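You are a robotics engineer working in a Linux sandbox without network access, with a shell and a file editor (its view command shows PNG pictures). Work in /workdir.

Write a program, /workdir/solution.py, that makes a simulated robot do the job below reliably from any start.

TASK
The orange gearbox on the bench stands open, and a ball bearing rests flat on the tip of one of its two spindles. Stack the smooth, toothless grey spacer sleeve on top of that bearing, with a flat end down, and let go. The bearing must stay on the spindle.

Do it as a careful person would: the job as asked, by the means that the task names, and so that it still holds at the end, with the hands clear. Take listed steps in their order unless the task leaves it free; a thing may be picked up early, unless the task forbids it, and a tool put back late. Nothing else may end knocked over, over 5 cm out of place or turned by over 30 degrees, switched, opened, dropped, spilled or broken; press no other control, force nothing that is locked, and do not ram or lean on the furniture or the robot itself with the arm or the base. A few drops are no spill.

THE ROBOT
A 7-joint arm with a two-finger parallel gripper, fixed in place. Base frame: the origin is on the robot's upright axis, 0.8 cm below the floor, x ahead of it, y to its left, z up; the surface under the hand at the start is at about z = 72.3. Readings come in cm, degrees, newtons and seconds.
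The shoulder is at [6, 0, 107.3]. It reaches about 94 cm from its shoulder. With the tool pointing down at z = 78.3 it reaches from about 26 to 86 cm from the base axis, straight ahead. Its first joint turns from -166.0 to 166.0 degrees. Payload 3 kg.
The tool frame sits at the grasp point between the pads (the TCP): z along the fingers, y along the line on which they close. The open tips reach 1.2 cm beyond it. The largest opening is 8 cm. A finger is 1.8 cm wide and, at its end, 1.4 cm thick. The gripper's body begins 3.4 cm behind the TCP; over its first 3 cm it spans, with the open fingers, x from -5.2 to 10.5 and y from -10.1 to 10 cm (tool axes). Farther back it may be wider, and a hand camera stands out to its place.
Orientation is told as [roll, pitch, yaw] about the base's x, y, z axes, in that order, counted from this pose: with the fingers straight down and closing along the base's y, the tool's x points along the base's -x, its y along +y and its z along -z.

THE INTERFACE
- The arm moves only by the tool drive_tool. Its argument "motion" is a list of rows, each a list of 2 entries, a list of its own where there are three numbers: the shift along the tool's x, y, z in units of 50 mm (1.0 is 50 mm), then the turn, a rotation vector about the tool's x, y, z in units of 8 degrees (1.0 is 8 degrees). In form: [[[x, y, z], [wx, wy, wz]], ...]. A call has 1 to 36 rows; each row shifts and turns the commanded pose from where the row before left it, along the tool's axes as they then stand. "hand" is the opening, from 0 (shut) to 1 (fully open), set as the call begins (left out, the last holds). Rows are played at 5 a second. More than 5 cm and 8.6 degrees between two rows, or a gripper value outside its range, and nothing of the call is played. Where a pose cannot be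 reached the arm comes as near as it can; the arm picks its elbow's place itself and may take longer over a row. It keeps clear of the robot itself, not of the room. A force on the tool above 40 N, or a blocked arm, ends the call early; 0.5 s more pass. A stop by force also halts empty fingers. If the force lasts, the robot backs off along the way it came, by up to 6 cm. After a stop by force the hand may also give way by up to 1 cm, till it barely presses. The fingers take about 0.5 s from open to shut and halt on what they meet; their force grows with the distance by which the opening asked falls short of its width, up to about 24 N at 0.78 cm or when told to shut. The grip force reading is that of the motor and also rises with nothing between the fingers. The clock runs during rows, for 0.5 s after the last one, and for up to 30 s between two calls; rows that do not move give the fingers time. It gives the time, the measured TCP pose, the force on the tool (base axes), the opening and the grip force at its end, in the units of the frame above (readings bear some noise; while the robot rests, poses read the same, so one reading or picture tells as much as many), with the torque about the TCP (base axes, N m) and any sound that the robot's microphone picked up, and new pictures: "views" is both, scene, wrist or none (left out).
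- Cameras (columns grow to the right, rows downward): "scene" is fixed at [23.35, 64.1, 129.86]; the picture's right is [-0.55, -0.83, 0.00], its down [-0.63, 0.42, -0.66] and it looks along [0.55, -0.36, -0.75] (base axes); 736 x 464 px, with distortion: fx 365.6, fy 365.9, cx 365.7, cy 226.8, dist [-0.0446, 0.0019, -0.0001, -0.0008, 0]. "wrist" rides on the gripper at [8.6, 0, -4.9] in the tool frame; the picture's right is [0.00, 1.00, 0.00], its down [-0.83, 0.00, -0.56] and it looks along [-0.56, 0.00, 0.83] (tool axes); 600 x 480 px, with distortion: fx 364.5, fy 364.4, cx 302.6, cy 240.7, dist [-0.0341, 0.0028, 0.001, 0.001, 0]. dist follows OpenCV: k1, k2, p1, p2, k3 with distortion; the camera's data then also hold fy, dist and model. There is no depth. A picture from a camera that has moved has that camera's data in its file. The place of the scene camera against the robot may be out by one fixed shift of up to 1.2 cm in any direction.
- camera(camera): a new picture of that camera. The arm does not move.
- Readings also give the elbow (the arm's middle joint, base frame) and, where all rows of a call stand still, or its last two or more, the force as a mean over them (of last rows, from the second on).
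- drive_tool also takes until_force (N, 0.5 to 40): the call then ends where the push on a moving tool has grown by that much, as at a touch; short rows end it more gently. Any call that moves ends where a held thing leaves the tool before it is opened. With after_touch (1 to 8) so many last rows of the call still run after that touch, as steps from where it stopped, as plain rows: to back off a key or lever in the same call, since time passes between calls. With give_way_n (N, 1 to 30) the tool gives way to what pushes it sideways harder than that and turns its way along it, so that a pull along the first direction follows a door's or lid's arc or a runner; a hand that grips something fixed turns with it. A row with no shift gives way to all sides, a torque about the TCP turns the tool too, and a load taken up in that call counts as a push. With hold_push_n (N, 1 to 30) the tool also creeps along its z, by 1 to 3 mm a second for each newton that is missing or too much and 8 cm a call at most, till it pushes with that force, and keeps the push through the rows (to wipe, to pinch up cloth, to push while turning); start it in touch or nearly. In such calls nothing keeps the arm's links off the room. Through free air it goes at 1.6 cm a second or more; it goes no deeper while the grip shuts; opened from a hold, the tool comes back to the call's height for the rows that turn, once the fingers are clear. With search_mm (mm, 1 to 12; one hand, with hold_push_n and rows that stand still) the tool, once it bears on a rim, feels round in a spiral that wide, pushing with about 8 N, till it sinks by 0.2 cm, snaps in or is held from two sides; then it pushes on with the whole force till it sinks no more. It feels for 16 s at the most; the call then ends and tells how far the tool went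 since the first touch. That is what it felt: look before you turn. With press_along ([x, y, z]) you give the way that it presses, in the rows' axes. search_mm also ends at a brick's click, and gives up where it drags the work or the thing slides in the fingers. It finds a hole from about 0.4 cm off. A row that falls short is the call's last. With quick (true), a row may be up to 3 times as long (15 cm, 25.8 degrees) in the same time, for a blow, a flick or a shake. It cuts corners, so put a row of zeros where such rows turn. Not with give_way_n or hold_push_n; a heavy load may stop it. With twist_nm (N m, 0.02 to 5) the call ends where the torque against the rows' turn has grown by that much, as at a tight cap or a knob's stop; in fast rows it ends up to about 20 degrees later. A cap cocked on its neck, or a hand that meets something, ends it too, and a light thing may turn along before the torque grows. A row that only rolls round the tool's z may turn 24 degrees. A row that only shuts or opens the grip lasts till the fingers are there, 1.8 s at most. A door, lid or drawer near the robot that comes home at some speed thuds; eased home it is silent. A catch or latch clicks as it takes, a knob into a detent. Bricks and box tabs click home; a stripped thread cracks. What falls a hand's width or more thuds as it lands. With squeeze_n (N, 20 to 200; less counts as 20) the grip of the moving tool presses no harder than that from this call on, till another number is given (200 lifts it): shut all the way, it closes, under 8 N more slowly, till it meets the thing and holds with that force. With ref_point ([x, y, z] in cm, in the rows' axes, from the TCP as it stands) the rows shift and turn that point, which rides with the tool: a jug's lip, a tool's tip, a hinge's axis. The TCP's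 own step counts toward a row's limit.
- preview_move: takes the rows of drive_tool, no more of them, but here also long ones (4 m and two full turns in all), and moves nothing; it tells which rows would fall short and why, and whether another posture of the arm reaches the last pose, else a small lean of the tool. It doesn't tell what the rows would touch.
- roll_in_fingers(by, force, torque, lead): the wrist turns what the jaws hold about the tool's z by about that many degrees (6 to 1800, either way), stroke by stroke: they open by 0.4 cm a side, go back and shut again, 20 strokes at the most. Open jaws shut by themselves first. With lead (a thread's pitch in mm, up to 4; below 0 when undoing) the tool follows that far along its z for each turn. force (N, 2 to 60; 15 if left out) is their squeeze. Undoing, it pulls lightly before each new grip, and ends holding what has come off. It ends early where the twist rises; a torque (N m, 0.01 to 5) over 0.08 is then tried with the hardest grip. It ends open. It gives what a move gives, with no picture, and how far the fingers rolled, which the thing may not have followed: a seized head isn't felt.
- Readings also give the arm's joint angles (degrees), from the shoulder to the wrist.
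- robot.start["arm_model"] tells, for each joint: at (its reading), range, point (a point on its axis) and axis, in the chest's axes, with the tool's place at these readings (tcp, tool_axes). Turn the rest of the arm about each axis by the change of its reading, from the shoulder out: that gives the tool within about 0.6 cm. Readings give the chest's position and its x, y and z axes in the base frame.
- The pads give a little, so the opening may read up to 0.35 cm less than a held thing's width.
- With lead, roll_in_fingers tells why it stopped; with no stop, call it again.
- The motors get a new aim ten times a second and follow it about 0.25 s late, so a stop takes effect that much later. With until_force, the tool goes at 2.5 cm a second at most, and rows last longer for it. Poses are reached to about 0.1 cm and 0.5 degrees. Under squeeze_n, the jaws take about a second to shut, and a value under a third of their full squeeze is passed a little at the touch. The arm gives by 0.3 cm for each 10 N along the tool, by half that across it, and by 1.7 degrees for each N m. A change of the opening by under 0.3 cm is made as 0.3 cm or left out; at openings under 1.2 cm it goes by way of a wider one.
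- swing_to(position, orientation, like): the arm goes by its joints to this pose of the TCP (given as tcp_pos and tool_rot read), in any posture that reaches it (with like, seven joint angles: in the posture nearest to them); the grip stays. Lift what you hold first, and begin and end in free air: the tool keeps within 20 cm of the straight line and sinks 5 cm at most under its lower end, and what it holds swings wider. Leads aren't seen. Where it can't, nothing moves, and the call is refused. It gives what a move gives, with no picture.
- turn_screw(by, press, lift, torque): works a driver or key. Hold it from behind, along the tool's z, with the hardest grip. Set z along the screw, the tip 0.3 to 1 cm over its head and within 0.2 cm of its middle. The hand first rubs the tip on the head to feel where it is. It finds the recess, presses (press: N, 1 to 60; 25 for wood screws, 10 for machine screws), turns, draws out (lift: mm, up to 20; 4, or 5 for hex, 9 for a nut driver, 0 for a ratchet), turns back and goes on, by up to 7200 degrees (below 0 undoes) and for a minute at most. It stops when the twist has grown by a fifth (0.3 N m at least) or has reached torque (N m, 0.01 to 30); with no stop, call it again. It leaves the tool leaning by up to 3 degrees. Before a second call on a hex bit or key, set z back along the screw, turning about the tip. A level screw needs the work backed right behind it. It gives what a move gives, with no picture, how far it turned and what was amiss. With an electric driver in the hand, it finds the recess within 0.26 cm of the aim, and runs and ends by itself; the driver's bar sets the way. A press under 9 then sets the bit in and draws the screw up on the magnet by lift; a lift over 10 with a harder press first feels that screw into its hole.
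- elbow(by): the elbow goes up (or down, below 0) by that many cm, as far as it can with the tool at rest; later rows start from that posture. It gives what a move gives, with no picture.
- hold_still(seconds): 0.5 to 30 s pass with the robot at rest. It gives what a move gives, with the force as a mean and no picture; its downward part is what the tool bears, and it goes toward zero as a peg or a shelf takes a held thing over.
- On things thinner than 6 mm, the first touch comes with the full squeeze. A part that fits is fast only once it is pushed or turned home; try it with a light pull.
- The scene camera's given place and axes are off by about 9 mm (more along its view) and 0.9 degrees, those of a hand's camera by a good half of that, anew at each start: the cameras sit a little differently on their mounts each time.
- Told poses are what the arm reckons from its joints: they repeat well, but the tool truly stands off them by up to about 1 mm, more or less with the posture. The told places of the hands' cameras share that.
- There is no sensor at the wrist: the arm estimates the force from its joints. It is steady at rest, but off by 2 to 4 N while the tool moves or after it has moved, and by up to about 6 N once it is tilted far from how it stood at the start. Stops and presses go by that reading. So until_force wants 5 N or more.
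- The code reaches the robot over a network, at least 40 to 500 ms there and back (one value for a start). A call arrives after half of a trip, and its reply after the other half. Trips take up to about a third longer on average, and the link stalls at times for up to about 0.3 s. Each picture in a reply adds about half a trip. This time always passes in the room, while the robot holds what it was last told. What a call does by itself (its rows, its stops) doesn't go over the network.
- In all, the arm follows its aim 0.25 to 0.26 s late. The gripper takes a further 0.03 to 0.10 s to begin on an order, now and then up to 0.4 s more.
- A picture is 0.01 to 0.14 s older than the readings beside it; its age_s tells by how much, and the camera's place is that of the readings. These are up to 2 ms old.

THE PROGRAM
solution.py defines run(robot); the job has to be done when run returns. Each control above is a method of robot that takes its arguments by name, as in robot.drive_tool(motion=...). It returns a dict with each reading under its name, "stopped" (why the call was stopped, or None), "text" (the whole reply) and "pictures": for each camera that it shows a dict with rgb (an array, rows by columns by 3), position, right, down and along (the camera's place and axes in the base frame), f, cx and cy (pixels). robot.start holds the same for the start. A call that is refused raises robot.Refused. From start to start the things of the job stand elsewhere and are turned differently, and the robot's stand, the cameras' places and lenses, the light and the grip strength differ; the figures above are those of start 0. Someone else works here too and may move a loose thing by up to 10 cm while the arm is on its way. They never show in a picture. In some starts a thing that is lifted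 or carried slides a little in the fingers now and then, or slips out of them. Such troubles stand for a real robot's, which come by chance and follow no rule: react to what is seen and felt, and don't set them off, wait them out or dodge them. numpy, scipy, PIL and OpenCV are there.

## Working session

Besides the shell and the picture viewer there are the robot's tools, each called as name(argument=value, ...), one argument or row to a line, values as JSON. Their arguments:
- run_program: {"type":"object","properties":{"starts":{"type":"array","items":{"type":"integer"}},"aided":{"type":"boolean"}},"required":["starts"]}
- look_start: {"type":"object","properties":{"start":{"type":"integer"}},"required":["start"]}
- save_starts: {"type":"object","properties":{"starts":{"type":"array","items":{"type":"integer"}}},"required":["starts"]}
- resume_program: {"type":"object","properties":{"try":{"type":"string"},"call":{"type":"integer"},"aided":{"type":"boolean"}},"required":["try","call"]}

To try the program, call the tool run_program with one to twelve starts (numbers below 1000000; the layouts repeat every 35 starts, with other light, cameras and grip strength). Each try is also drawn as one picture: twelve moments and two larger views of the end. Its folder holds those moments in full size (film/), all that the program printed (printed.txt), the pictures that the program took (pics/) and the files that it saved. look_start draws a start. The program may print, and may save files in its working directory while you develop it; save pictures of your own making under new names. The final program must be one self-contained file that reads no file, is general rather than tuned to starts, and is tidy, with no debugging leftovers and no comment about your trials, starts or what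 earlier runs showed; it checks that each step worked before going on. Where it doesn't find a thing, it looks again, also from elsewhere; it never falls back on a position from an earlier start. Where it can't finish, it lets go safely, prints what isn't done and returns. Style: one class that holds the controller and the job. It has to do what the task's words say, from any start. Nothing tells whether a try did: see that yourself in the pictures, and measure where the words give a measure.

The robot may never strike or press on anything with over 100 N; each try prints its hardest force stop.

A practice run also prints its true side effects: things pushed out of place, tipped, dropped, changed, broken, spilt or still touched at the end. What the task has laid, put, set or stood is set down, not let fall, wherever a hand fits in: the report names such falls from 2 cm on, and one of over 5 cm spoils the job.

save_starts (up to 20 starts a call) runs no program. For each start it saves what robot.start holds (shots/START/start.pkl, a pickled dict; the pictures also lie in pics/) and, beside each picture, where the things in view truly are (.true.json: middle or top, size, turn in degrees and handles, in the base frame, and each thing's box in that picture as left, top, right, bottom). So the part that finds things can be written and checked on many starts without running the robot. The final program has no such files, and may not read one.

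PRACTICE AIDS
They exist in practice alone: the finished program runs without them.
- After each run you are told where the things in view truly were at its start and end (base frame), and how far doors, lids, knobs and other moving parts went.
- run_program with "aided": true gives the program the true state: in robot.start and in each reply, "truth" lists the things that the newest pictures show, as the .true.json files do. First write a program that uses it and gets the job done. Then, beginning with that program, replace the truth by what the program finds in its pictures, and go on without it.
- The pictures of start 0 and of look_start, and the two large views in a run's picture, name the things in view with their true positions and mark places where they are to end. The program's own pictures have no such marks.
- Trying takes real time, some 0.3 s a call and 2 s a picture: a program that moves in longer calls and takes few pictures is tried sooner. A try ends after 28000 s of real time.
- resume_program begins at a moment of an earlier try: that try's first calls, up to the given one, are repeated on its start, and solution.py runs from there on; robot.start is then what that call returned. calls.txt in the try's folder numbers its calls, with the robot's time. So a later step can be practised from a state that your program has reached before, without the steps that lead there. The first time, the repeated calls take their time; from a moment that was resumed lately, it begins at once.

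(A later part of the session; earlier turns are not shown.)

```bash
cd /workdir && ls && cat vis.py
```

```text
collect.py
explore1.py
inhand.py
mont.py
mounts.pkl
pics
runs
shots
show.py
solution.py
start0
t1.py
t2.py
t3.py
tt.py
vis.py
vis2.py
xbase.py
from types import SimpleNamespace

import cv2
import numpy as np
from scipy import ndimage
from scipy.optimize import least_squares
from scipy.sparse import coo_matrix
from scipy.sparse.csgraph import dijkstra
from scipy.spatial.transform import Rotation

UP = np.array([0.0, 0.0, 1.0])

# The parts. A rim is (radius, depth under the top face, kind, weight of the
# brightness step, weight of the orange-to-grey step).
SPACER_R, SPACER_H, SPACER_BORE = 2.1, 2.2, 0.9
BEARING_R, BEARING_TOP = 2.35, 7.5
SPACER_ON_BENCH = [(2.09, 0.08, "top", 1.0, 1.0), (2.01, 0.0, "top", 1.0, 0.0),
                   (0.87, 0.08, "top", 1.0, 1.0), (0.95, 0.0, "top", 1.0, 0.0),
                   (2.09, 2.12, "foot", 1.0, 1.0), (0.85, 2.12, "bore foot", 1.0, 1.0)]
SPACER_AT_GEARBOX = [(2.09, 0.1, "top", 0.2, 1.0), (0.85, 0.1, "top", 0.2, 1.0),
                     (2.09, 2.12, "foot", 1.0, 1.0), (0.85, 2.12, "bore foot", 1.0, 1.0)]
BEARING = [(2.34, 0.06, "top", 0.2, 1.0), (2.0, 0.0, "top", 1.0, 1.0),
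           (1.35, 0.0, "top", 1.0, 1.0), (1.0, 0.06, "top", 0.2, 1.0)]


# ------------------------------------------------------------------ geometry

def unit(degrees):
    """Level unit vector(s) for the given direction(s)."""
    a = np.radians(degrees)
    return np.stack([np.cos(a), np.sin(a), np.zeros_like(a)], axis=-1)


def direction(vector):
    return np.degrees(np.arctan2(vector[1], vector[0]))


def normed(v):
    return v / np.maximum(np.linalg.norm(v, axis=-1, keepdims=True), 1e-9)


def at_height(point, z):
    return np.array([point[0], point[1], z])


def apart(a, b):
    """Level distance between points."""
    return np.linalg.norm((np.asarray(a) - b)[..., :2], axis=-1)


# ------------------------------------------------------------------- cameras

def make_view(picture, on_hand):
    axes = np.array([picture[k] for k in ("right", "down", "along")], float).T
    place = np.array(picture["position"], float)
    return SimpleNamespace(
        rgb=np.asarray(picture["rgb"], np.float32), on_hand=on_hand,
        told_axes=axes, told_place=place, axes=axes, place=place,
        focal=np.array([picture["f"], picture.get("fy", picture["f"])]),
        middle=np.array([picture["cx"], picture["cy"]]),
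        dist=np.array(picture.get("dist", np.zeros(5)), float))


def remount(view, mount):
    """Correct a hand camera's told pose by the shift and turn on its mount."""
    view.place = view.told_place + view.told_axes @ mount[:3]
    view.axes = view.told_axes @ Rotation.from_rotvec(mount[3:]).as_matrix()


def project(view, points):
    q = (points - view.place) @ view.axes
    x, y = (np.clip(q[..., i] / np.maximum(q[..., 2], 1e-3), -1.5, 1.5) for i in (0, 1))
    k1, k2, p1, p2, k3 = view.dist
    r2 = x * x + y * y
    gain = 1 + r2 * (k1 + r2 * (k2 + r2 * k3))
    bent = np.stack([x * gain + 2 * p1 * x * y + p2 * (r2 + 2 * x * x),
                     y * gain + 2 * p2 * x * y + p1 * (r2 + 2 * y * y)], axis=-1)
    return bent * view.focal + view.middle


def in_picture(view, px, margin=2):
    size = np.array(view.rgb.shape[1::-1])
    return np.all((px > margin) & (px < size - 1 - margin), axis=-1)


def sample(image, px):
    return cv2.remap(image, px.astype(np.float32), None, cv2.INTER_LINEAR,
                     borderMode=cv2.BORDER_REPLICATE)


def slopes(image, blur):
    """Change per pixel along the columns and along the rows."""
    soft = cv2.GaussianBlur(image, (0, 0), blur)
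    return cv2.Scharr(soft, -1, 1, 0) / 32, cv2.Scharr(soft, -1, 0, 1) / 32


def tones(rgb):
    """Brightness and warmth (orange against grey) as two channels."""
    return np.dstack([rgb @ np.float32([0.3, 0.59, 0.11]), rgb[..., 0] - rgb[..., 2]])


# --------------------------------------------------------------- rim fitting

def rim_points(pose, rims, angles):
    """Points on the rims, and their outward directions.

    pose: the middle of the top face, then the x and y parts of its normal.
    """
    normal = normed(np.array([pose[3], pose[4], 1.0]))
    first = normed(np.cross([0.0, 1.0, 0.0], normal))
    out = np.cos(angles)[..., None] * first + np.sin(angles)[..., None] * np.cross(normal, first)
    points = np.concatenate([pose[:3] + rim[0] * out - rim[1] * normal for rim in rims])
    return points, np.concatenate([out] * len(rims))


def rim_profiles(view, gradients, pose, rims, offsets, hidden):
    """Edge strength across each visible arc, and how the arcs move with the pose."""
    arcs, each = 20, 7
    angles = np.arange(arcs * each).reshape(arcs, each) * 2 * np.pi / (arcs * each)
    points, out = rim_points(pose, rims, angles)
    px = project(view, points)
    along = normed(project(view, rim_points(pose, rims, angles + 0.01)[0]) - px)
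    across = along[..., ::-1] * [1, -1]
    kind = np.repeat([rim[2] for rim in rims], arcs)[:, None]
    ray = normed(view.place - points)
    exit_point = points + ray * ((pose[2] - points[..., 2]) / ray[..., 2])[..., None]
    seen = in_picture(view, px, 3)
    seen &= (kind != "foot") | ((out * ray).sum(-1) > 0.08)
    seen &= (kind != "bore foot") | (apart(exit_point, pose[:3]) < SPACER_BORE - 0.15)
    if hidden is not None:
        seen &= ~hidden(points)
    keep = seen.all(axis=1)
    moves = np.stack([((project(view, rim_points(pose + step, rims, angles)[0]) - px)
                       * across).sum(-1).mean(-1) / 1e-3 for step in np.eye(5) * 1e-3], axis=-1)
    probes = (px[:, :, None] + across[:, :, None] * offsets[:, None]).reshape(-1, len(offsets), 2)
    steps = sum(sample(g, probes).reshape(*px.shape[:2], -1, 2) * across[..., i, None, None]
                for i, g in enumerate(gradients)).mean(axis=1)
    weights = np.repeat([rim[3:] for rim in rims], arcs, axis=0)[:, None]
    strength = np.linalg.norm(steps * weights, axis=-1)
    return strength[keep], moves[keep], np.repeat(np.arange(len(rims)), arcs)[keep]


def fit_rims(view, rims, top, slack, lean=(0.0, 0.0), lean_slack=1e-4, hidden=None):
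    """Fit a ring-shaped part to the edges in one picture.

    top and lean are the expected middle and normal of its top face; slack is
    how far off it may be (across the line of sight, along it). The result's
    support is the share of the arcs in view that lie on an edge.
    """
    gradients = slopes(tones(view.rgb), 0.7)
    guess = np.r_[top, lean]
    sight = normed(top - view.place)
    spread = np.diag([slack[0]] * 3 + [lean_slack] * 2)
    spread[:3, :3] += (slack[1] - slack[0]) * np.outer(sight, sight)
    reach = 6 + 2 * slack[0] * view.focal[0] / np.linalg.norm(top - view.place)
    offsets = np.arange(-reach, reach, 0.1)
    rng = np.random.default_rng(0)
    state, support = np.zeros(5), 0.0
    for width in (1.0, 0.5, 0.0, 0.0):
        strength, moves, which = rim_profiles(view, gradients, guess + spread @ state, rims, offsets, hidden)
        if len(strength) < 4:
            break
        moves = moves @ spread
        rows = np.arange(len(strength))
        if width:
            votes = strength / (ndimage.maximum_filter1d(strength, 80, axis=1) + 1.5)
            best = np.zeros((1, 5))
            for size, blur, kept in ((1.0, 20, 150), (0.2, 12, 60), (0.08, 5, 20), (0.03, 2, 1)):
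                soft = ndimage.gaussian_filter1d(votes, blur, axis=1)
                tried = best[rng.integers(len(best), size=5000)] + rng.normal(0, width * size, (5000, 5))
                tried = np.vstack([best, tried])
                index = np.clip((tried @ moves.T + reach) * 10 + 0.5, 0, len(offsets) - 1).astype(int)
                score = soft[rows, index].sum(axis=1) - 0.2 * ((state + tried) ** 2).sum(axis=1)
                best = tried[np.argsort(-score)[:kept]]
            state = state + best[0]
            continue
        crest = strength >= ndimage.maximum_filter1d(strength, 15, axis=1)
        peak = np.argmax(crest * strength * np.exp(-0.5 * (offsets / 1.5) ** 2), axis=1)
        height = strength[rows, peak]
        cap = np.maximum(strength - 0.7 * height[:, None], 0) * (abs(offsets - offsets[peak, None]) < 1.5)
        shift = (cap * offsets).sum(axis=1) / (cap.sum(axis=1) + 1e-9)
        trust = height / (height + 2.0) / 0.4
        step = least_squares(lambda d: np.r_[(moves @ d - shift) * trust, state + d],
                             np.zeros(5), loss="cauchy", f_scale=1.5).x
        state = state + step
        support = np.mean((abs(moves @ step - shift) < 1.0) & (height > 1.0))
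    pose = guess + spread @ state
    return SimpleNamespace(top=pose[:3], lean=pose[3:], support=support,
                           dbg=(which, shift - moves @ step, height))
```

```bash
cd /workdir && cat vis2.py && cat collect.py && cat t1.py && cat t2.py && cat t3.py && cat show.py mont.py
```

```text
from vis import *
#CUT
# ----------------------------------------------------------- maps from above

def behind_fingers(view, points):
    """Where the hand camera's own fingers may be in the way."""
    q = (points - view.place) @ view.axes
    return view.on_hand & (q[..., 1] > 0.25 * q[..., 2]) & (abs(q[..., 0]) > 0.22 * q[..., 2])


def level_grid(middle, half, step):
    """Points on a level square; x grows with the columns and y with the rows."""
    ticks = np.arange(-round(half / step), round(half / step) + 1) * step
    x, y = np.meshgrid(ticks, ticks)
    return middle + np.dstack([x, y, np.zeros_like(x)])


def from_above(view, grid):
    """The picture laid onto a level grid, and where it shows that grid."""
    px = project(view, grid)
    return sample(view.rgb, px), in_picture(view, px) & ~behind_fingers(view, grid)


def ring_mean(image, inner, outer, step):
    radius = apart(level_grid(np.zeros(3), outer, step), 0)
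    kernel = ((radius >= inner) & (radius <= outer)).astype(np.float32)
    return cv2.filter2D(image.astype(np.float32), -1, kernel / kernel.sum())


def peaks(score, grid, step, least):
    top = (score >= ndimage.maximum_filter(score, int(4 / step))) & (score > least)
    return sorted(zip(score[top], grid[top]), key=lambda found: -found[0])


def saturation(rgb):
    return np.ptp(rgb, axis=-1) / (rgb.max(axis=-1) + 10)


def orange(rgb):
    hue = (rgb[..., 1] - rgb[..., 2]) / np.maximum(rgb[..., 0] - rgb[..., 2], 1)
    return np.clip((saturation(rgb) - 0.3) / 0.25, 0, 1) * (hue > 0.2) * (hue < 0.68)


def bearing_candidates(view, middle, half):
    """Grey rings of the bearing's size with orange around them, best first."""
    step = 0.25
    grid = level_grid(middle, half, step)
    rgb, shown = from_above(view, grid)
    paint = orange(rgb) * shown
    steel = np.clip((0.55 - saturation(rgb)) / 0.35, 0, 1) * np.clip(rgb[..., 2] / 40 - 1, 0, 1) * shown
    around = ring_mean(paint, 2.7, 4.6, step) / (ring_mean(shown, 2.7, 4.6, step) + 0.05)
    score = ring_mean(steel, 1.9, 2.4, step) * np.clip(2 * around - 0.9, 0, 1)
    return peaks(score * shown, grid, step, 0.06)


def circle_cover(edges, radius, step):
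    """How much of a circle around each cell runs along edges."""
    offset = level_grid(np.zeros(3), radius + 0.4, step)
    band = np.exp(-0.5 * ((apart(offset, 0) - radius) / 0.08) ** 2)
    turn = 2 * np.arctan2(offset[..., 1], offset[..., 0])
    return sum(cv2.filter2D(part, -1, (band * wave(turn) / band.sum()).astype(np.float32))
               for part, wave in zip(edges, (np.cos, np.sin)))


def spacer_candidates(view, middle, half):
    """Plain grey rings with the spacer's rim and bore, best first."""
    step = 0.125
    grid = level_grid(middle, half, step)
    px = project(view, grid)
    rgb = sample(view.rgb, px)
    light = np.log(rgb.mean(axis=-1) + 25)
    gx, gy = slopes(light, 0.8)
    power = gx * gx + gy * gy + 0.012 ** 2
    edges = ((gx * gx - gy * gy) / power, 2 * gx * gy / power)
    rim = np.maximum(circle_cover(edges, SPACER_R, step), 0)
    bore = np.maximum(circle_cover(edges, SPACER_BORE, step), 0)
    hollow = ring_mean(light, 1.15, 1.85, step) - ring_mean(light, 0.5, 0.8, step)
    slope = np.hypot(gx, gy)
    rough = ring_mean(slope, 1.35, 1.65, step) / (ring_mean(slope, 0.75, 1.05, step) + 1e-3)
    score = (rim * bore * np.clip(0.6 + 3 * hollow, 0, 1) * np.clip(2 - 2 * rough, 0, 1)
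             * np.clip(3 - 10 * ring_mean(saturation(rgb), 1.15, 1.85, step), 0, 1))
    return peaks(score * in_picture(view, px, 5), grid, step, 0.1)
import numpy as np, pickle
from scipy.spatial.transform import Rotation as Rot
R0=np.diag([-1.,1,-1]); Z=np.array([0,0,1.]); CAM=np.array([8.6,0,-4.9])
def att(h,t): return Rot.from_euler('yz',[t,h-180],degrees=True).as_matrix()@R0
def unit(a): return np.array([np.cos(np.radians(a)),np.sin(np.radians(a)),0])
def polar(p): return np.array([np.hypot(p[0]-6,p[1]),np.degrees(np.arctan2(p[1],p[0]-6)),p[2]])
def cart(r,a,z): return np.array([6,0,z])+r*unit(a)
class X:
    def __init__(s,robot):
        s.r=robot; s.last=robot.start; s.log=[dict(robot.start,tag='start')]; s.T={}; s.note()
    def note(s):
        for t in s.last['truth']: s.T[t['name']]=t
    @property
    def S(s): return np.array(s.T['twenty-two millimetre bearing spacer']['centre'])+1.1*Z
    @property
    def B(s): return np.array(s.T['ball bearing']['centre'])+.7*Z
    @property
    def p(s): return np.array(s.last['tcp_pos'])
    def rot(s): return Rot.from_euler('xyz',s.last['tool_rot'],degrees=True).as_matrix()@R0
    def drive(s,rows,tag=None,**kw):
        rows=rows+[[[0,0,0],[0,0,0]]]*kw.pop('rest',2)
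        while rows:
            k=dict(kw)
            if len(rows)<=36 and tag: k['views']='wrist'
            s.last=s.r.drive_tool(motion=rows[:36],**k); rows=rows[36:]
            if s.last['stopped']: break
        L=s.last; s.log.append(dict(L,tag=tag)); s.note()
        print(L['clock'],tag,L['tcp_pos'],L['tool_rot'],'F',L.get('mean force',L['force']),'gap',L['finger_gap'],L['joint angles'],L['stopped'] or '')
    def go(s,p,h,t=30,tag=None,step=3.,**kw):
        p0,R=s.p,s.rot(); a,b=polar(p0),polar(p)
        h0=np.degrees(np.arctan2(R[1,0],R[0,0])); t0=np.degrees(np.arcsin(R[2,0]))
        a=np.r_[a,(h0-a[1]-45)%360+45+a[1],t0]; b=np.r_[b,(h-b[1]-45)%360+45+b[1],t]
        n=int(max(1,np.ceil(np.linalg.norm([b[0]-a[0],np.radians(b[1]-a[1])*max(a[0],b[0]),b[2]-a[2]])/step),np.ceil(np.linalg.norm((b-a)[3:])/7)))
        rows=[]
        for i in range(1,n+1):
            c=a+(b-a)*i/n; q=cart(*c[:3]); Q=att(*c[3:])
            rows.append([(R.T@(q-p0)/5).tolist(),(Rot.from_matrix(R.T@Q).as_rotvec(degrees=True)/8).tolist()]); p0,R=q,Q
        s.drive(rows,tag,**kw)
        e=np.linalg.norm(s.p-p)
        if e>.3 and not s.last['stopped']: print('!! SHORT',e,s.last['text'])
def run(robot):
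    x=X(robot)
    try: job(x)
    finally: pickle.dump(x.log,open('log.pkl','wb'))
    print(' '*3000)
def job(x):
    tz=x.S[2]-2.2
    az=polar(x.p)[1]
    if 'ball bearing' not in x.T: x.go(cart(45,az+20,tz+42),az+200,15,'seek')
    r,az,_=polar(x.B); u=unit(az); B=x.B
    for d in (-25,25): x.go(cart(48,az+d,tz+40),az+d+180,22,'survey')
    h=az+180; R=att(h,-5); x.go(B-R@(CAM+27*np.array([-.56,0,.83])),h,-5,'b1')
    x.go(cart(r-18,az,B[2]+16),az,15)
    R=att(az,30)
    x.go(B+24*Z-R@CAM,az,30,'b2')
    x.go(B+12*Z-R@CAM-3*u,az,30,'b3')
    x.go(B+3.5*Z,az,30,'b4',step=1.5)
    for k in range(4):
        x.go(x.p*[1,1,0]+Z*(B[2]+8),np.degrees(np.arctan2(x.rot()[1,0],x.rot()[0,0])),hand=1)
        S=x.S; rs,azs,_=polar(S); h=azs+np.interp(rs,[35,55,68],[190,260,350])
        M=(S+B)/2; hm=polar(M)[1]+200; x.go(M*[1,1,0]+(tz+45)*Z-att(hm,30)@CAM,hm,30,'over')
        x.go(S+22*Z-att(h,30)@CAM,h,30,'s1')
        if x.T['twenty-two millimetre bearing spacer']['tilt'] not in (0,180): 
            print('!! tipped',x.T['twenty-two millimetre bearing spacer'])
            for a in (0,120,240): x.go(S+22*Z+9*unit(h+a)-att(h,30)@CAM,h,30,'tip')
            return
        for j in range(3):
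            S=x.S; x.go(S+4*Z,h,30,'s2',hand=.72)
            if np.linalg.norm(S-x.S)<.3: break
            print('!! moved')
        x.go(S+.5*Z,h,step=1); x.go(S-1.5*Z,h,step=.2,until_force=7); print('touch',x.p[2]-(S[2]-2.2))
        x.go(S*[1,1,0]+Z*(x.p[2]+.45),h,30,'s3')
        x.drive([],'grip',hand=0,rest=5)
        if x.last['finger_gap']<3: print('!! missed'); x.last=x.r.camera(camera='scene'); x.note(); x.drive([]); continue
        x.go(x.p*[1,1,0]+Z*(B[2]+3.7),h,30,'lift',step=1.5)
        if x.last['finger_gap']>3: x.go(B+3.7*Z-9*u,az,30,'c1',step=2)
        if x.last['finger_gap']>3: x.go(B+3.7*Z,az,30,'c2',step=1.5)
        if x.last['finger_gap']>3: break
        print('!! dropped'); x.go(M*[1,1,0]+(tz+45)*Z-att(hm,30)@CAM,hm,30,'over2',hand=1)
    else: return
    G=x.p+(B+2.2*Z-x.S)
    x.go(G+.35*Z,az,30,step=.5)
    F=[]
    for i in range(14):
        d=-.07*Z
        x.drive([[(x.rot().T@d/5).tolist(),[0,0,0]]],rest=3)
        F.append(x.last['mean force'][2])
        if len(F)>2 and F[-1]-np.median(F[:3])>2.5: break
    x.drive([],'down')
    x.drive([],'open',hand=.7,rest=5)
    x.go(x.p+4*Z,az,30,'up',step=.7)
    x.go(B+17*Z-R@CAM,az,30,'end')
from show import load
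from vis import *
import vis,time,collections,sys
def tr(L,k):
    t=[t for t in L['truth'] if k in t['name']]
    return (np.array(t[0]['centre']),t[0]['tilt']) if t else (None,None)
runs=collections.defaultdict(list)
for n,k,L in load('00[78]*',['b1','b2','b3','b4','s1','s2','s3','grip','lift','c1','c2','down']): runs[n].append(L)
def calib(obs):
    def res(x):
        r=[x[:3]/.4,x[3:6]/.008,[x[9]/.005]]
        for v,q in obs:
            remount(v,x[:6]); e=(x[6:9]-v.place)@v.axes-q*(1+x[9]); s=normed(q); d=np.linalg.norm(q)
            r+=[(e-s*(e@s))/(.015+.0012*d),[e@s/(.02+.0004*d*d)]]
        return np.concatenate(r)
    v,q=obs[-1]
    o=least_squares(res,np.r_[np.zeros(6),v.place+v.axes@q,0]); return o.x,o.fun
if __name__=='__main__':
  RES=collections.defaultdict(list); M={}
  for n,Ls in runs.items():
    obs=[];sup=[]
    for L in Ls:
        if L['tag'][0]!='b': continue
        v=make_view(L['pictures']['wrist'],True); B=tr(L,'ball')[0]+.7*UP
        if obs: remount(v,x[:6])
        t=time.time(); f=fit_rims(v,BEARING,x[6:9] if len(obs)>1 else B,(.6,.8) if len(obs)<2 else (.2,.4)); t=time.time()-t
        obs.append((v,(f.top-v.place)@v.axes)); sup.append(f.support)
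        x,r=calib(obs)
        w,e,h=f.dbg
        for i in range(4): RES[L['tag'],i].append(np.median(e[w==i])*np.linalg.norm(obs[-1][1])/364)
    M[n]=x
    print(n[9:],np.round(sup,2),'mount',x[:3].round(2),np.degrees(x[3:6]).round(2),'B',(x[6:9]-B).round(2),'sc %.4f chi %.1f t %.2f'%(x[9],(r[7:]**2).sum(),t))
  for t in ('b1','b2','b3','b4'): print(t,[round(float(np.mean(RES[t,i])),3) for i in range(4)])
  import pickle; pickle.dump(M,open('mounts.pkl','wb'))
from t1 import *
import pickle
M=pickle.load(open('mounts.pkl','rb'))
def Rt(L): return Rotation.from_euler('xyz',L['tool_rot'],degrees=True).as_matrix()@np.diag([-1.,1,-1])
def hider(v,L):
    R=Rt(L); p=np.array(L['tcp_pos']); c=(v.place-p)@R
    def f(P):
        q=(P-p)@R; h=np.zeros(q.shape[:-1],bool)
        for s in np.linspace(0,.4,12):
            w=q+(c-q)*s
            h|=(abs(w[...,0])<1.1)&(abs(w[...,1])>L['finger_gap']/2-.15)&(w[...,2]<1.4)
        return h
    return f
RES=collections.defaultdict(list); E=collections.defaultdict(list)
fixed=len(sys.argv)>1
for n,Ls in runs.items():
    x=M[n].copy(); L=[L for L in Ls if L['tag']=='b4'][0]; B=tr(L,'ball')[0]+.7*UP
    v=make_view(L['pictures']['wrist'],True); x[:3]+=(B-x[6:9])@v.axes
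    out=''
    for L in Ls:
        v=make_view(L['pictures']['wrist'],True); remount(v,x[:6])
        if L['tag']=='grip': n0=UP@v.axes; q0=(tr(L,'spacer')[0]+1.1*UP-v.place)@v.axes
        if L['tag'] not in ('c1','c2','down') or L['finger_gap']<3: continue
        nn=v.axes@n0; S,tilt=tr(L,'spacer'); g=v.place+v.axes@q0
        slid=np.linalg.norm(S+1.1*UP-g)>.2
        f=fit_rims(v,SPACER_AT_GEARBOX,g-.3*UP,(.25,.5),nn[:2],1e-4 if fixed else .05,hider(v,L))
        le=np.degrees(np.r_[f.lean-nn[:2],0]@v.axes)[:2]
        com=f.top-1.1*np.r_[f.lean,1]
        e=(com-S)@v.axes
        out+=f"| {L['tag']} {f.support:.2f} {e.round(2)} {le.round(1)} {'T%d'%tilt if slid else ''}"
        if not slid:
            w,r,h=f.dbg; E[L['tag']].append(np.r_[e,le])
            for i in range(4):
                if (w==i).any(): RES[L['tag'],i].append(np.median(r[w==i])*9/364)
    if not fixed: print(n[9:],out)
for t in ('c1','c2','down'): print(t,[round(float(np.mean(RES[t,i])),3) for i in range(4)],np.mean(E[t],0).round(2),np.std(E[t],0).round(2))
from vis2 import *
from show import load
import pickle,json,collections,time,sys
items=[]
for s in range(35):
    d=pickle.load(open(f'shots/{s}/start.pkl','rb')); T={}
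    for c in ('scene','wrist'): T.update({t['name']:t for t in json.load(open(f'shots/{s}/pics/000_{c}.true.json'))['things']})
    for c in ('scene','wrist'): items.append((str(s),c,make_view(d['pictures'][c],c=='wrist'),T))
last=None
for n,k,L in load('00[78]*',['start','survey','over','s1','b1']):
    if n!=last: T={}; last=n
    T=dict(T); T.update({t['name']:t for t in L['truth']})
    if L['tag']!='start': items.append((n[9:],L['tag'],make_view(L['pictures']['wrist'],True),T))
for key,fn,dz in (('spacer',spacer_candidates,2.2),('ball',bearing_candidates,7.5)):
    if len(sys.argv)>1 and key!=sys.argv[1]: continue
    P=collections.defaultdict(list);N=collections.defaultdict(list);t0=time.time()
    for n,tag,v,T in items:
        t=[t for k,t in T.items() if key in k]
        if not t or t[0]['tilt'] not in (0,180): continue
        c=np.array(t[0]['centre']); C=fn(v,np.array([35,15,71.5+dz]),90)
        C=[x for x in C if 20<apart(x[1],[6,0,0])<95]
        if in_picture(v,project(v,c),15) and not behind_fingers(v,c): P[tag].append((round(float(max([s for s,p in C if apart(p,c)<6]+[0])),2),n))
        for s,p in [x for x in C if apart(x[1],c)>=6][:1]:
            near=min(T.values(),key=lambda t:apart(p,t['centre']))
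            N[tag].append((round(float(s),2),n,near['name'][-6:] if apart(p,near['centre'])<5 else '?'))
    print(key,(time.time()-t0)/len(items))
    for tag in P: print(' ',tag,len(P[tag]),'med',np.median([p[0] for p in P[tag]]),'low',sorted(P[tag])[:4],'FALSE',sorted(N[tag])[::-1][:4])
import pickle,glob,sys
from mont import *
def load(pat,tags):
    for f in sorted(glob.glob(f'runs/{pat}/log.pkl')):
        for k,L in enumerate(pickle.load(open(f,'rb'))):
            if L.get('tag') in tags and L.get('pictures'): yield f.split('/')[1],k,L
if __name__=='__main__':
    ims=[]
    crop=eval(sys.argv[5]) if len(sys.argv)>5 else (0,480,0,600)
    for n,k,L in load(sys.argv[1],sys.argv[2].split(',')):
        i=L['pictures']['wrist']['rgb'][crop[0]:crop[1],crop[2]:crop[3],::-1].copy(); cv2.putText(i,f"{n[9:]} {L['tag']}",(5,18),0,0.6,(0,0,255),2); ims.append(i)
    mont(ims,int(sys.argv[3]),'/tmp/a.png',float(sys.argv[4]))
import cv2,numpy as np,sys
def mont(ims,cols,out,sc=1):
    ims=[cv2.resize(i,None,fx=sc,fy=sc,interpolation=cv2.INTER_AREA if sc<1 else cv2.INTER_CUBIC) for i in ims]
    h=max(i.shape[0] for i in ims);w=max(i.shape[1] for i in ims)
    rows=(len(ims)+cols-1)//cols
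    M=np.zeros((h*rows,w*cols,3),np.uint8)
    for k,i in enumerate(ims): M[k//cols*h:k//cols*h+i.shape[0],k%cols*w:k%cols*w+i.shape[1]]=i
    cv2.imwrite(out,M)
if __name__=='__main__':
  for c in ['scene','wrist']:
    for b in range(4):
        ims=[]
        for s in range(b*9,min(35,b*9+9)):
            i=cv2.imread(f'shots/{s}/pics/000_{c}.png');cv2.putText(i,str(s),(5,25),0,0.8,(0,0,255),2);ims.append(i)
        mont(ims,3,f'/tmp/{c}{b}.png',0.85)
```

```bash
cd /workdir && sed -i 's/SPACER_AT_GEARBOX = \[(2.09, 0.1, "top", 0.2, 1.0), (0.85, 0.1, "top", 0.2, 1.0),/SPACER_AT_GEARBOX = [(2.09, 0.08, "top", 0.2, 1.0), (0.87, 0.08, "top", 0.2, 1.0),/; s/(0.85, 2.12, "bore foot"/(0.87, 2.12, "bore foot"/' vis.py && sed -n 15,25p vis.py && ls runs && python3 show.py '008*_9' survey,b1,b2,b3,b4,over,s1,s2,s3,c1,c2,down,end 5 0.55 2>&1 | tail -3
```

```text
SPACER_R, SPACER_H, SPACER_BORE = 2.1, 2.2, 0.9
BEARING_R, BEARING_TOP = 2.35, 7.5
SPACER_ON_BENCH = [(2.09, 0.08, "top", 1.0, 1.0), (2.01, 0.0, "top", 1.0, 0.0),
                   (0.87, 0.08, "top", 1.0, 1.0), (0.95, 0.0, "top", 1.0, 0.0),
                   (2.09, 2.12, "foot", 1.0, 1.0), (0.87, 2.12, "bore foot", 1.0, 1.0)]
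SPACER_AT_GEARBOX = [(2.09, 0.08, "top", 0.2, 1.0), (0.87, 0.08, "top", 0.2, 1.0),
                     (2.09, 2.12, "foot", 1.0, 1.0), (0.87, 2.12, "bore foot", 1.0, 1.0)]
BEARING = [(2.34, 0.06, "top", 0.2, 1.0), (2.0, 0.0, "top", 1.0, 1.0),
           (1.35, 0.0, "top", 1.0, 1.0), (1.0, 0.06, "top", 0.2, 1.0)]


003_start0
004_start35
005_start35
006_start0
007_start15
007_start23
007_start28
007_start8
008_start1
008_start13
008_start14
008_start17
008_start2
008_start25
008_start30
008_start4
008_start5
008_start6
008_start7
008_start9
  File "/workdir/mont.py", line 4, in mont
    h=max(i.shape[0] for i in ims);w=max(i.shape[1] for i in ims)
ValueError: max() iterable argument is empty
```

View /workdir/start0/pics/000_scene.png

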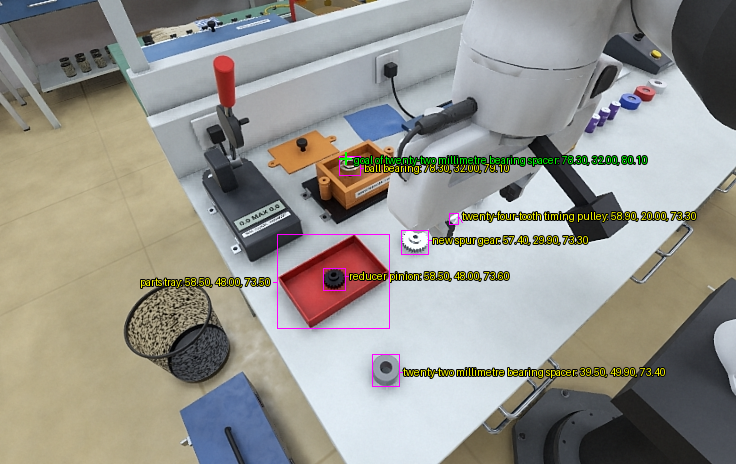

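```bash
cd /workdir && python3 show.py '008*start4' survey,b1,b2,b3,b4,over,s1,s2,s3,c1,c2,down,end 5 0.6 2>&1 | tail -3; cat runs/008_start4/printed.txt | cut -c1-220 | head -50; cat shots/0/pics/000_scene.true.json | head -c 2500
```

```text
2.4 survey [52.29, 12.42, 111.94] [0.0, 22.0, 14.7] F [-1.67, -0.19, -0.7] gap 8.0 [24.4, 0.5, -9.5, 108.1, 0.2, 93.4, 0.2] 
6.4 survey [26.15, 43.43, 111.88] [0.0, 22.0, 65.4] F [0.13, -0.73, -2.71] gap 8.0 [47.9, 0.4, 17.3, 108.3, -0.2, 93.3, -0.1] 
10.8 b1 [65.62, 49.96, 96.24] [0.1, -5.2, 40.0] F [1.24, 0.11, -1.19] gap 8.0 [37.3, 46.3, 4.1, 66.4, -3.2, 62.3, 1.3] 
17.1 None [57.94, 43.64, 95.44] [0.3, 14.9, -139.9] F [-0.12, -0.27, -1.92] gap 8.0 [8.0, 28.0, 34.5, 108.0, -26.3, 35.8, -163.0] 
19.2 b2 [67.82, 52.01, 94.81] [-0.2, 30.0, -140.0] F [-0.49, -0.36, -3.14] gap 8.0 [18.1, 46.3, 27.2, 83.4, -35.5, 27.0, -159.4] 
21.4 b3 [65.59, 50.02, 82.89] [0.3, 30.0, -139.8] F [-0.48, 0.19, -1.71] gap 8.0 [22.3, 52.7, 18.1, 88.4, -43.5, 13.7, -150.4] 
23.7 b4 [71.74, 55.15, 82.91] [-0.2, 29.9, -140.1] F [-0.47, -1.07, 0.09] gap 8.0 [24.8, 69.1, 24.3, 59.2, -37.5, 27.5, -162.4] 
25.3 None [71.7, 55.24, 87.38] [-0.3, 29.9, -140.1] F [0.31, 0.71, -0.76] gap 8.0 [23.7, 64.1, 25.8, 62.1, -36.9, 30.0, -162.5] 
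31.0 over [51.5, 47.55, 108.3] [-0.2, 29.9, 64.2] F [0.74, -0.32, -3.26] gap 8.0 [50.6, 52.5, -3.5, 34.2, -6.6, 121.9, -18.6] 
34.7 s1 [28.74, 35.59, 87.5] [0.1, 30.1, 73.9] F [0.74, 1.86, -3.43] gap 8.0 [56.3, 13.6, 3.8, 130.5, -8.4, 65.5, -8.2] 
36.6 s2 [27.34, 30.78, 78.14] [0.1, 30.1, 73.9] F [0.2, -0.14, -2.63] gap 5.8 [57.8, 21.2, 0.2, 139.1, -10.4, 49.4, -7.0] 
38.6 None [27.32, 30.78, 74.57] [-0.1, 29.8, 73.8] F [0.42, 0.59, -3.42] gap 5.8 [57.8, 26.9, 0.0, 137.8, -11.5, 44.7, -5.8] 
41.1 None [27.33, 30.85, 73.39] [-0.1, 29.8, 73.9] F [1.3, 0.4, -3.6] gap 5.8 [57.7, 28.9, 0.0, 137.1, -11.7, 43.4, -5.5] stopped in row 9: the force on the tool changed by as much as was asked; the commanded pose now li
touch 1.490000000000009
42.4 s3 [27.28, 30.75, 73.84] [-0.4, 30.4, 73.7] F [0.04, -0.2, -3.88] gap 5.8 [57.9, 28.3, 0.0, 137.0, -11.8, 44.6, -5.3] 
44.3 grip [27.29, 30.74, 73.83] [-0.3, 30.5, 73.7] F [0.32, -0.43, -3.81] gap 4.15 [57.9, 28.4, 0.0, 137.0, -11.8, 44.6, -5.3] 
46.9 lift [27.32, 30.71, 83.08] [0.1, 29.9, 74.1] F [-0.65, -0.01, -5.2] gap 4.15 [56.5, 13.3, 1.7, 140.5, -9.8, 55.6, -8.1] 
52.6 c1 [64.83, 49.38, 83.04] [0.1, 30.0, -139.9] F [1.14, 1.52, -3.42] gap 4.15 [18.2, 52.2, 22.3, 90.4, -51.4, 14.5, -145.1] 
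55.2 c2 [71.64, 55.25, 83.1] [-0.5, 29.9, -140.1] F [0.22, 1.57, -3.14] gap 4.15 [22.3, 70.2, 29.1, 58.8, -43.5, 29.2, -160.3] 
57.0 None [71.78, 55.29, 81.76] [0.1, 29.9, -139.8] F [-0.98, -1.05, -3.55] gap 4.15 [23.1, 72.1, 28.4, 56.8, -43.8, 28.9, -160.4] 
58.5 None [71.79, 55.31, 81.72] [0.1, 29.9, -139.8] F [-0.9, -1.81, -3.82] gap 4.15 [23.2, 72.2, 28.4, 56.7, -43.8, 28.9, -160.4] 
59.9 None [71.81, 55.29, 81.65] [0.1, 29.9, -139.8] F [-0.76, -1.41, -3.51] gap 4.15 [23.2, 72.3, 28.4, 56.5, -43.8, 28.9, -160.4] 
61.4 None [71.81, 55.34, 81.6] [0.1, 29.9, -139.8] F [-0.53, -0.93, -3.64] gap 4.15 [23.3, 72.4, 28.4, 56.4, -43.8, 28.9, -160.5] 
62.9 None [71.82, 55.34, 81.55] [0.1, 29.9, -139.8] F [-0.45, -0.74, -3.48] gap 4.15 [23.3, 72.5, 28.3, 56.3, -43.8, 28.9, -160.5] 
64.3 None [71.83, 55.34, 81.47] [0.1, 29.9, -139.8] F [-1.02, -0.97, -3.82] gap 4.15 [23.3, 72.6, 28.3, 56.2, -43.8, 28.9, -160.5] 
65.8 None [71.78, 55.29, 81.36] [0.1, 29.9, -139.8] F [-0.7, 0.26, -3.79] gap 4.15 [23.2, 72.5, 28.3, 56.5, -43.8, 28.7, -160.4] 
67.3 None [71.79, 55.31, 81.34] [0.1, 30.0, -139.8] F [0.46, 0.43, -3.43] gap 4.15 [23.3, 72.6, 28.2, 56.4, -43.9, 28.6, -160.4] 
68.8 None [71.79, 55.31, 81.34] [0.1, 29.9, -139.8] F [0.18, 0.26, -2.68] gap 4.15 [23.3, 72.6, 28.3, 56.4, -43.8, 28.7, -160.4] 
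70.2 None [71.79, 55.32, 81.34] [0.1, 30.0, -139.8] F [0.41, 0.57, -0.29] gap 4.15 [23.3, 72.6, 28.2, 56.4, -43.8, 28.6, -160.4] 
71.3 down [71.79, 55.31, 81.34] [0.1, 30.0, -139.8] F [0.6, 0.72, 0.16] gap 4.15 [23.3, 72.6, 28.2, 56.4, -43.8, 28.6, -160.4] 
73.5 open [71.79, 55.31, 81.34] [0.1, 30.0, -139.8] F [0.14, 0.15, -1.87] gap 5.56 [23.3, 72.6, 28.2, 56.4, -43.8, 28.7, -160.4] 
75.8 up [71.79, 55.26, 85.17] [0.1, 29.9, -139.8] F [-0.57, 0.16, -0.62] gap 5.56 [22.0, 67.9, 29.4, 59.9, -43.3, 30.4, -160.3] 
77.4 end [67.84, 51.97, 87.84] [0.1, 30.1, -139.9] F [-0.54, 0.52, -1.71] gap 5.56 [16.9, 54.2, 28.2, 81.3, -46.4, 23.3, -152.5] 
                                                                                                                                                                                                                            
{"time_s": 0.0, "things": [{"name": "twenty-two millimetre bearing spacer", "centre": [39.5, 49.9, 73.4], "size": [4.2, 4.1, 2.2], "yaw": -179.0, "tilt": 0, "foot_top_z": [72.3, 74.5], "box": [372, 354, 399, 386]}, {"name": "ball bearing", "centre": [78.3, 32.0, 79.1], "size": [4.7, 4.6, 1.4], "yaw": -177.0, "tilt": 0, "foot_top_z": [78.4, 79.8], "box": [339, 156, 360, 175]}, {"name": "reducer pinion", "centre": [58.5, 48.0, 73.6], "size": [4.0, 4.0, 2.0], "yaw": -177.0, "tilt": 0, "foot_top_z": [72.6, 74.6], "box": [323, 268, 345, 290]}, {"name": "parts tray", "centre": [58.5, 48.0, 73.5], "size": [17.0, 11.0, 2.5], "yaw": -87.0, "tilt": 0, "foot_top_z": [72.3, 74.8], "box": [277, 234, 389, 328]}, {"name": "new spur gear", "centre": [57.4, 29.9, 73.3], "size": [5.2, 5.2, 2.0], "yaw": -177.0, "tilt": 0, "foot_top_z": [72.3, 74.3], "box": [401, 230, 428, 254]}, {"name": "twenty-four-tooth timing pulley", "centre": [58.9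, 20.0, 73.3], "size": [4.4, 4.3, 2.0], "yaw": -177.0, "tilt": 0, "foot_top_z": [72.3, 74.3], "box": [449, 213, 458, 224]}]}
```

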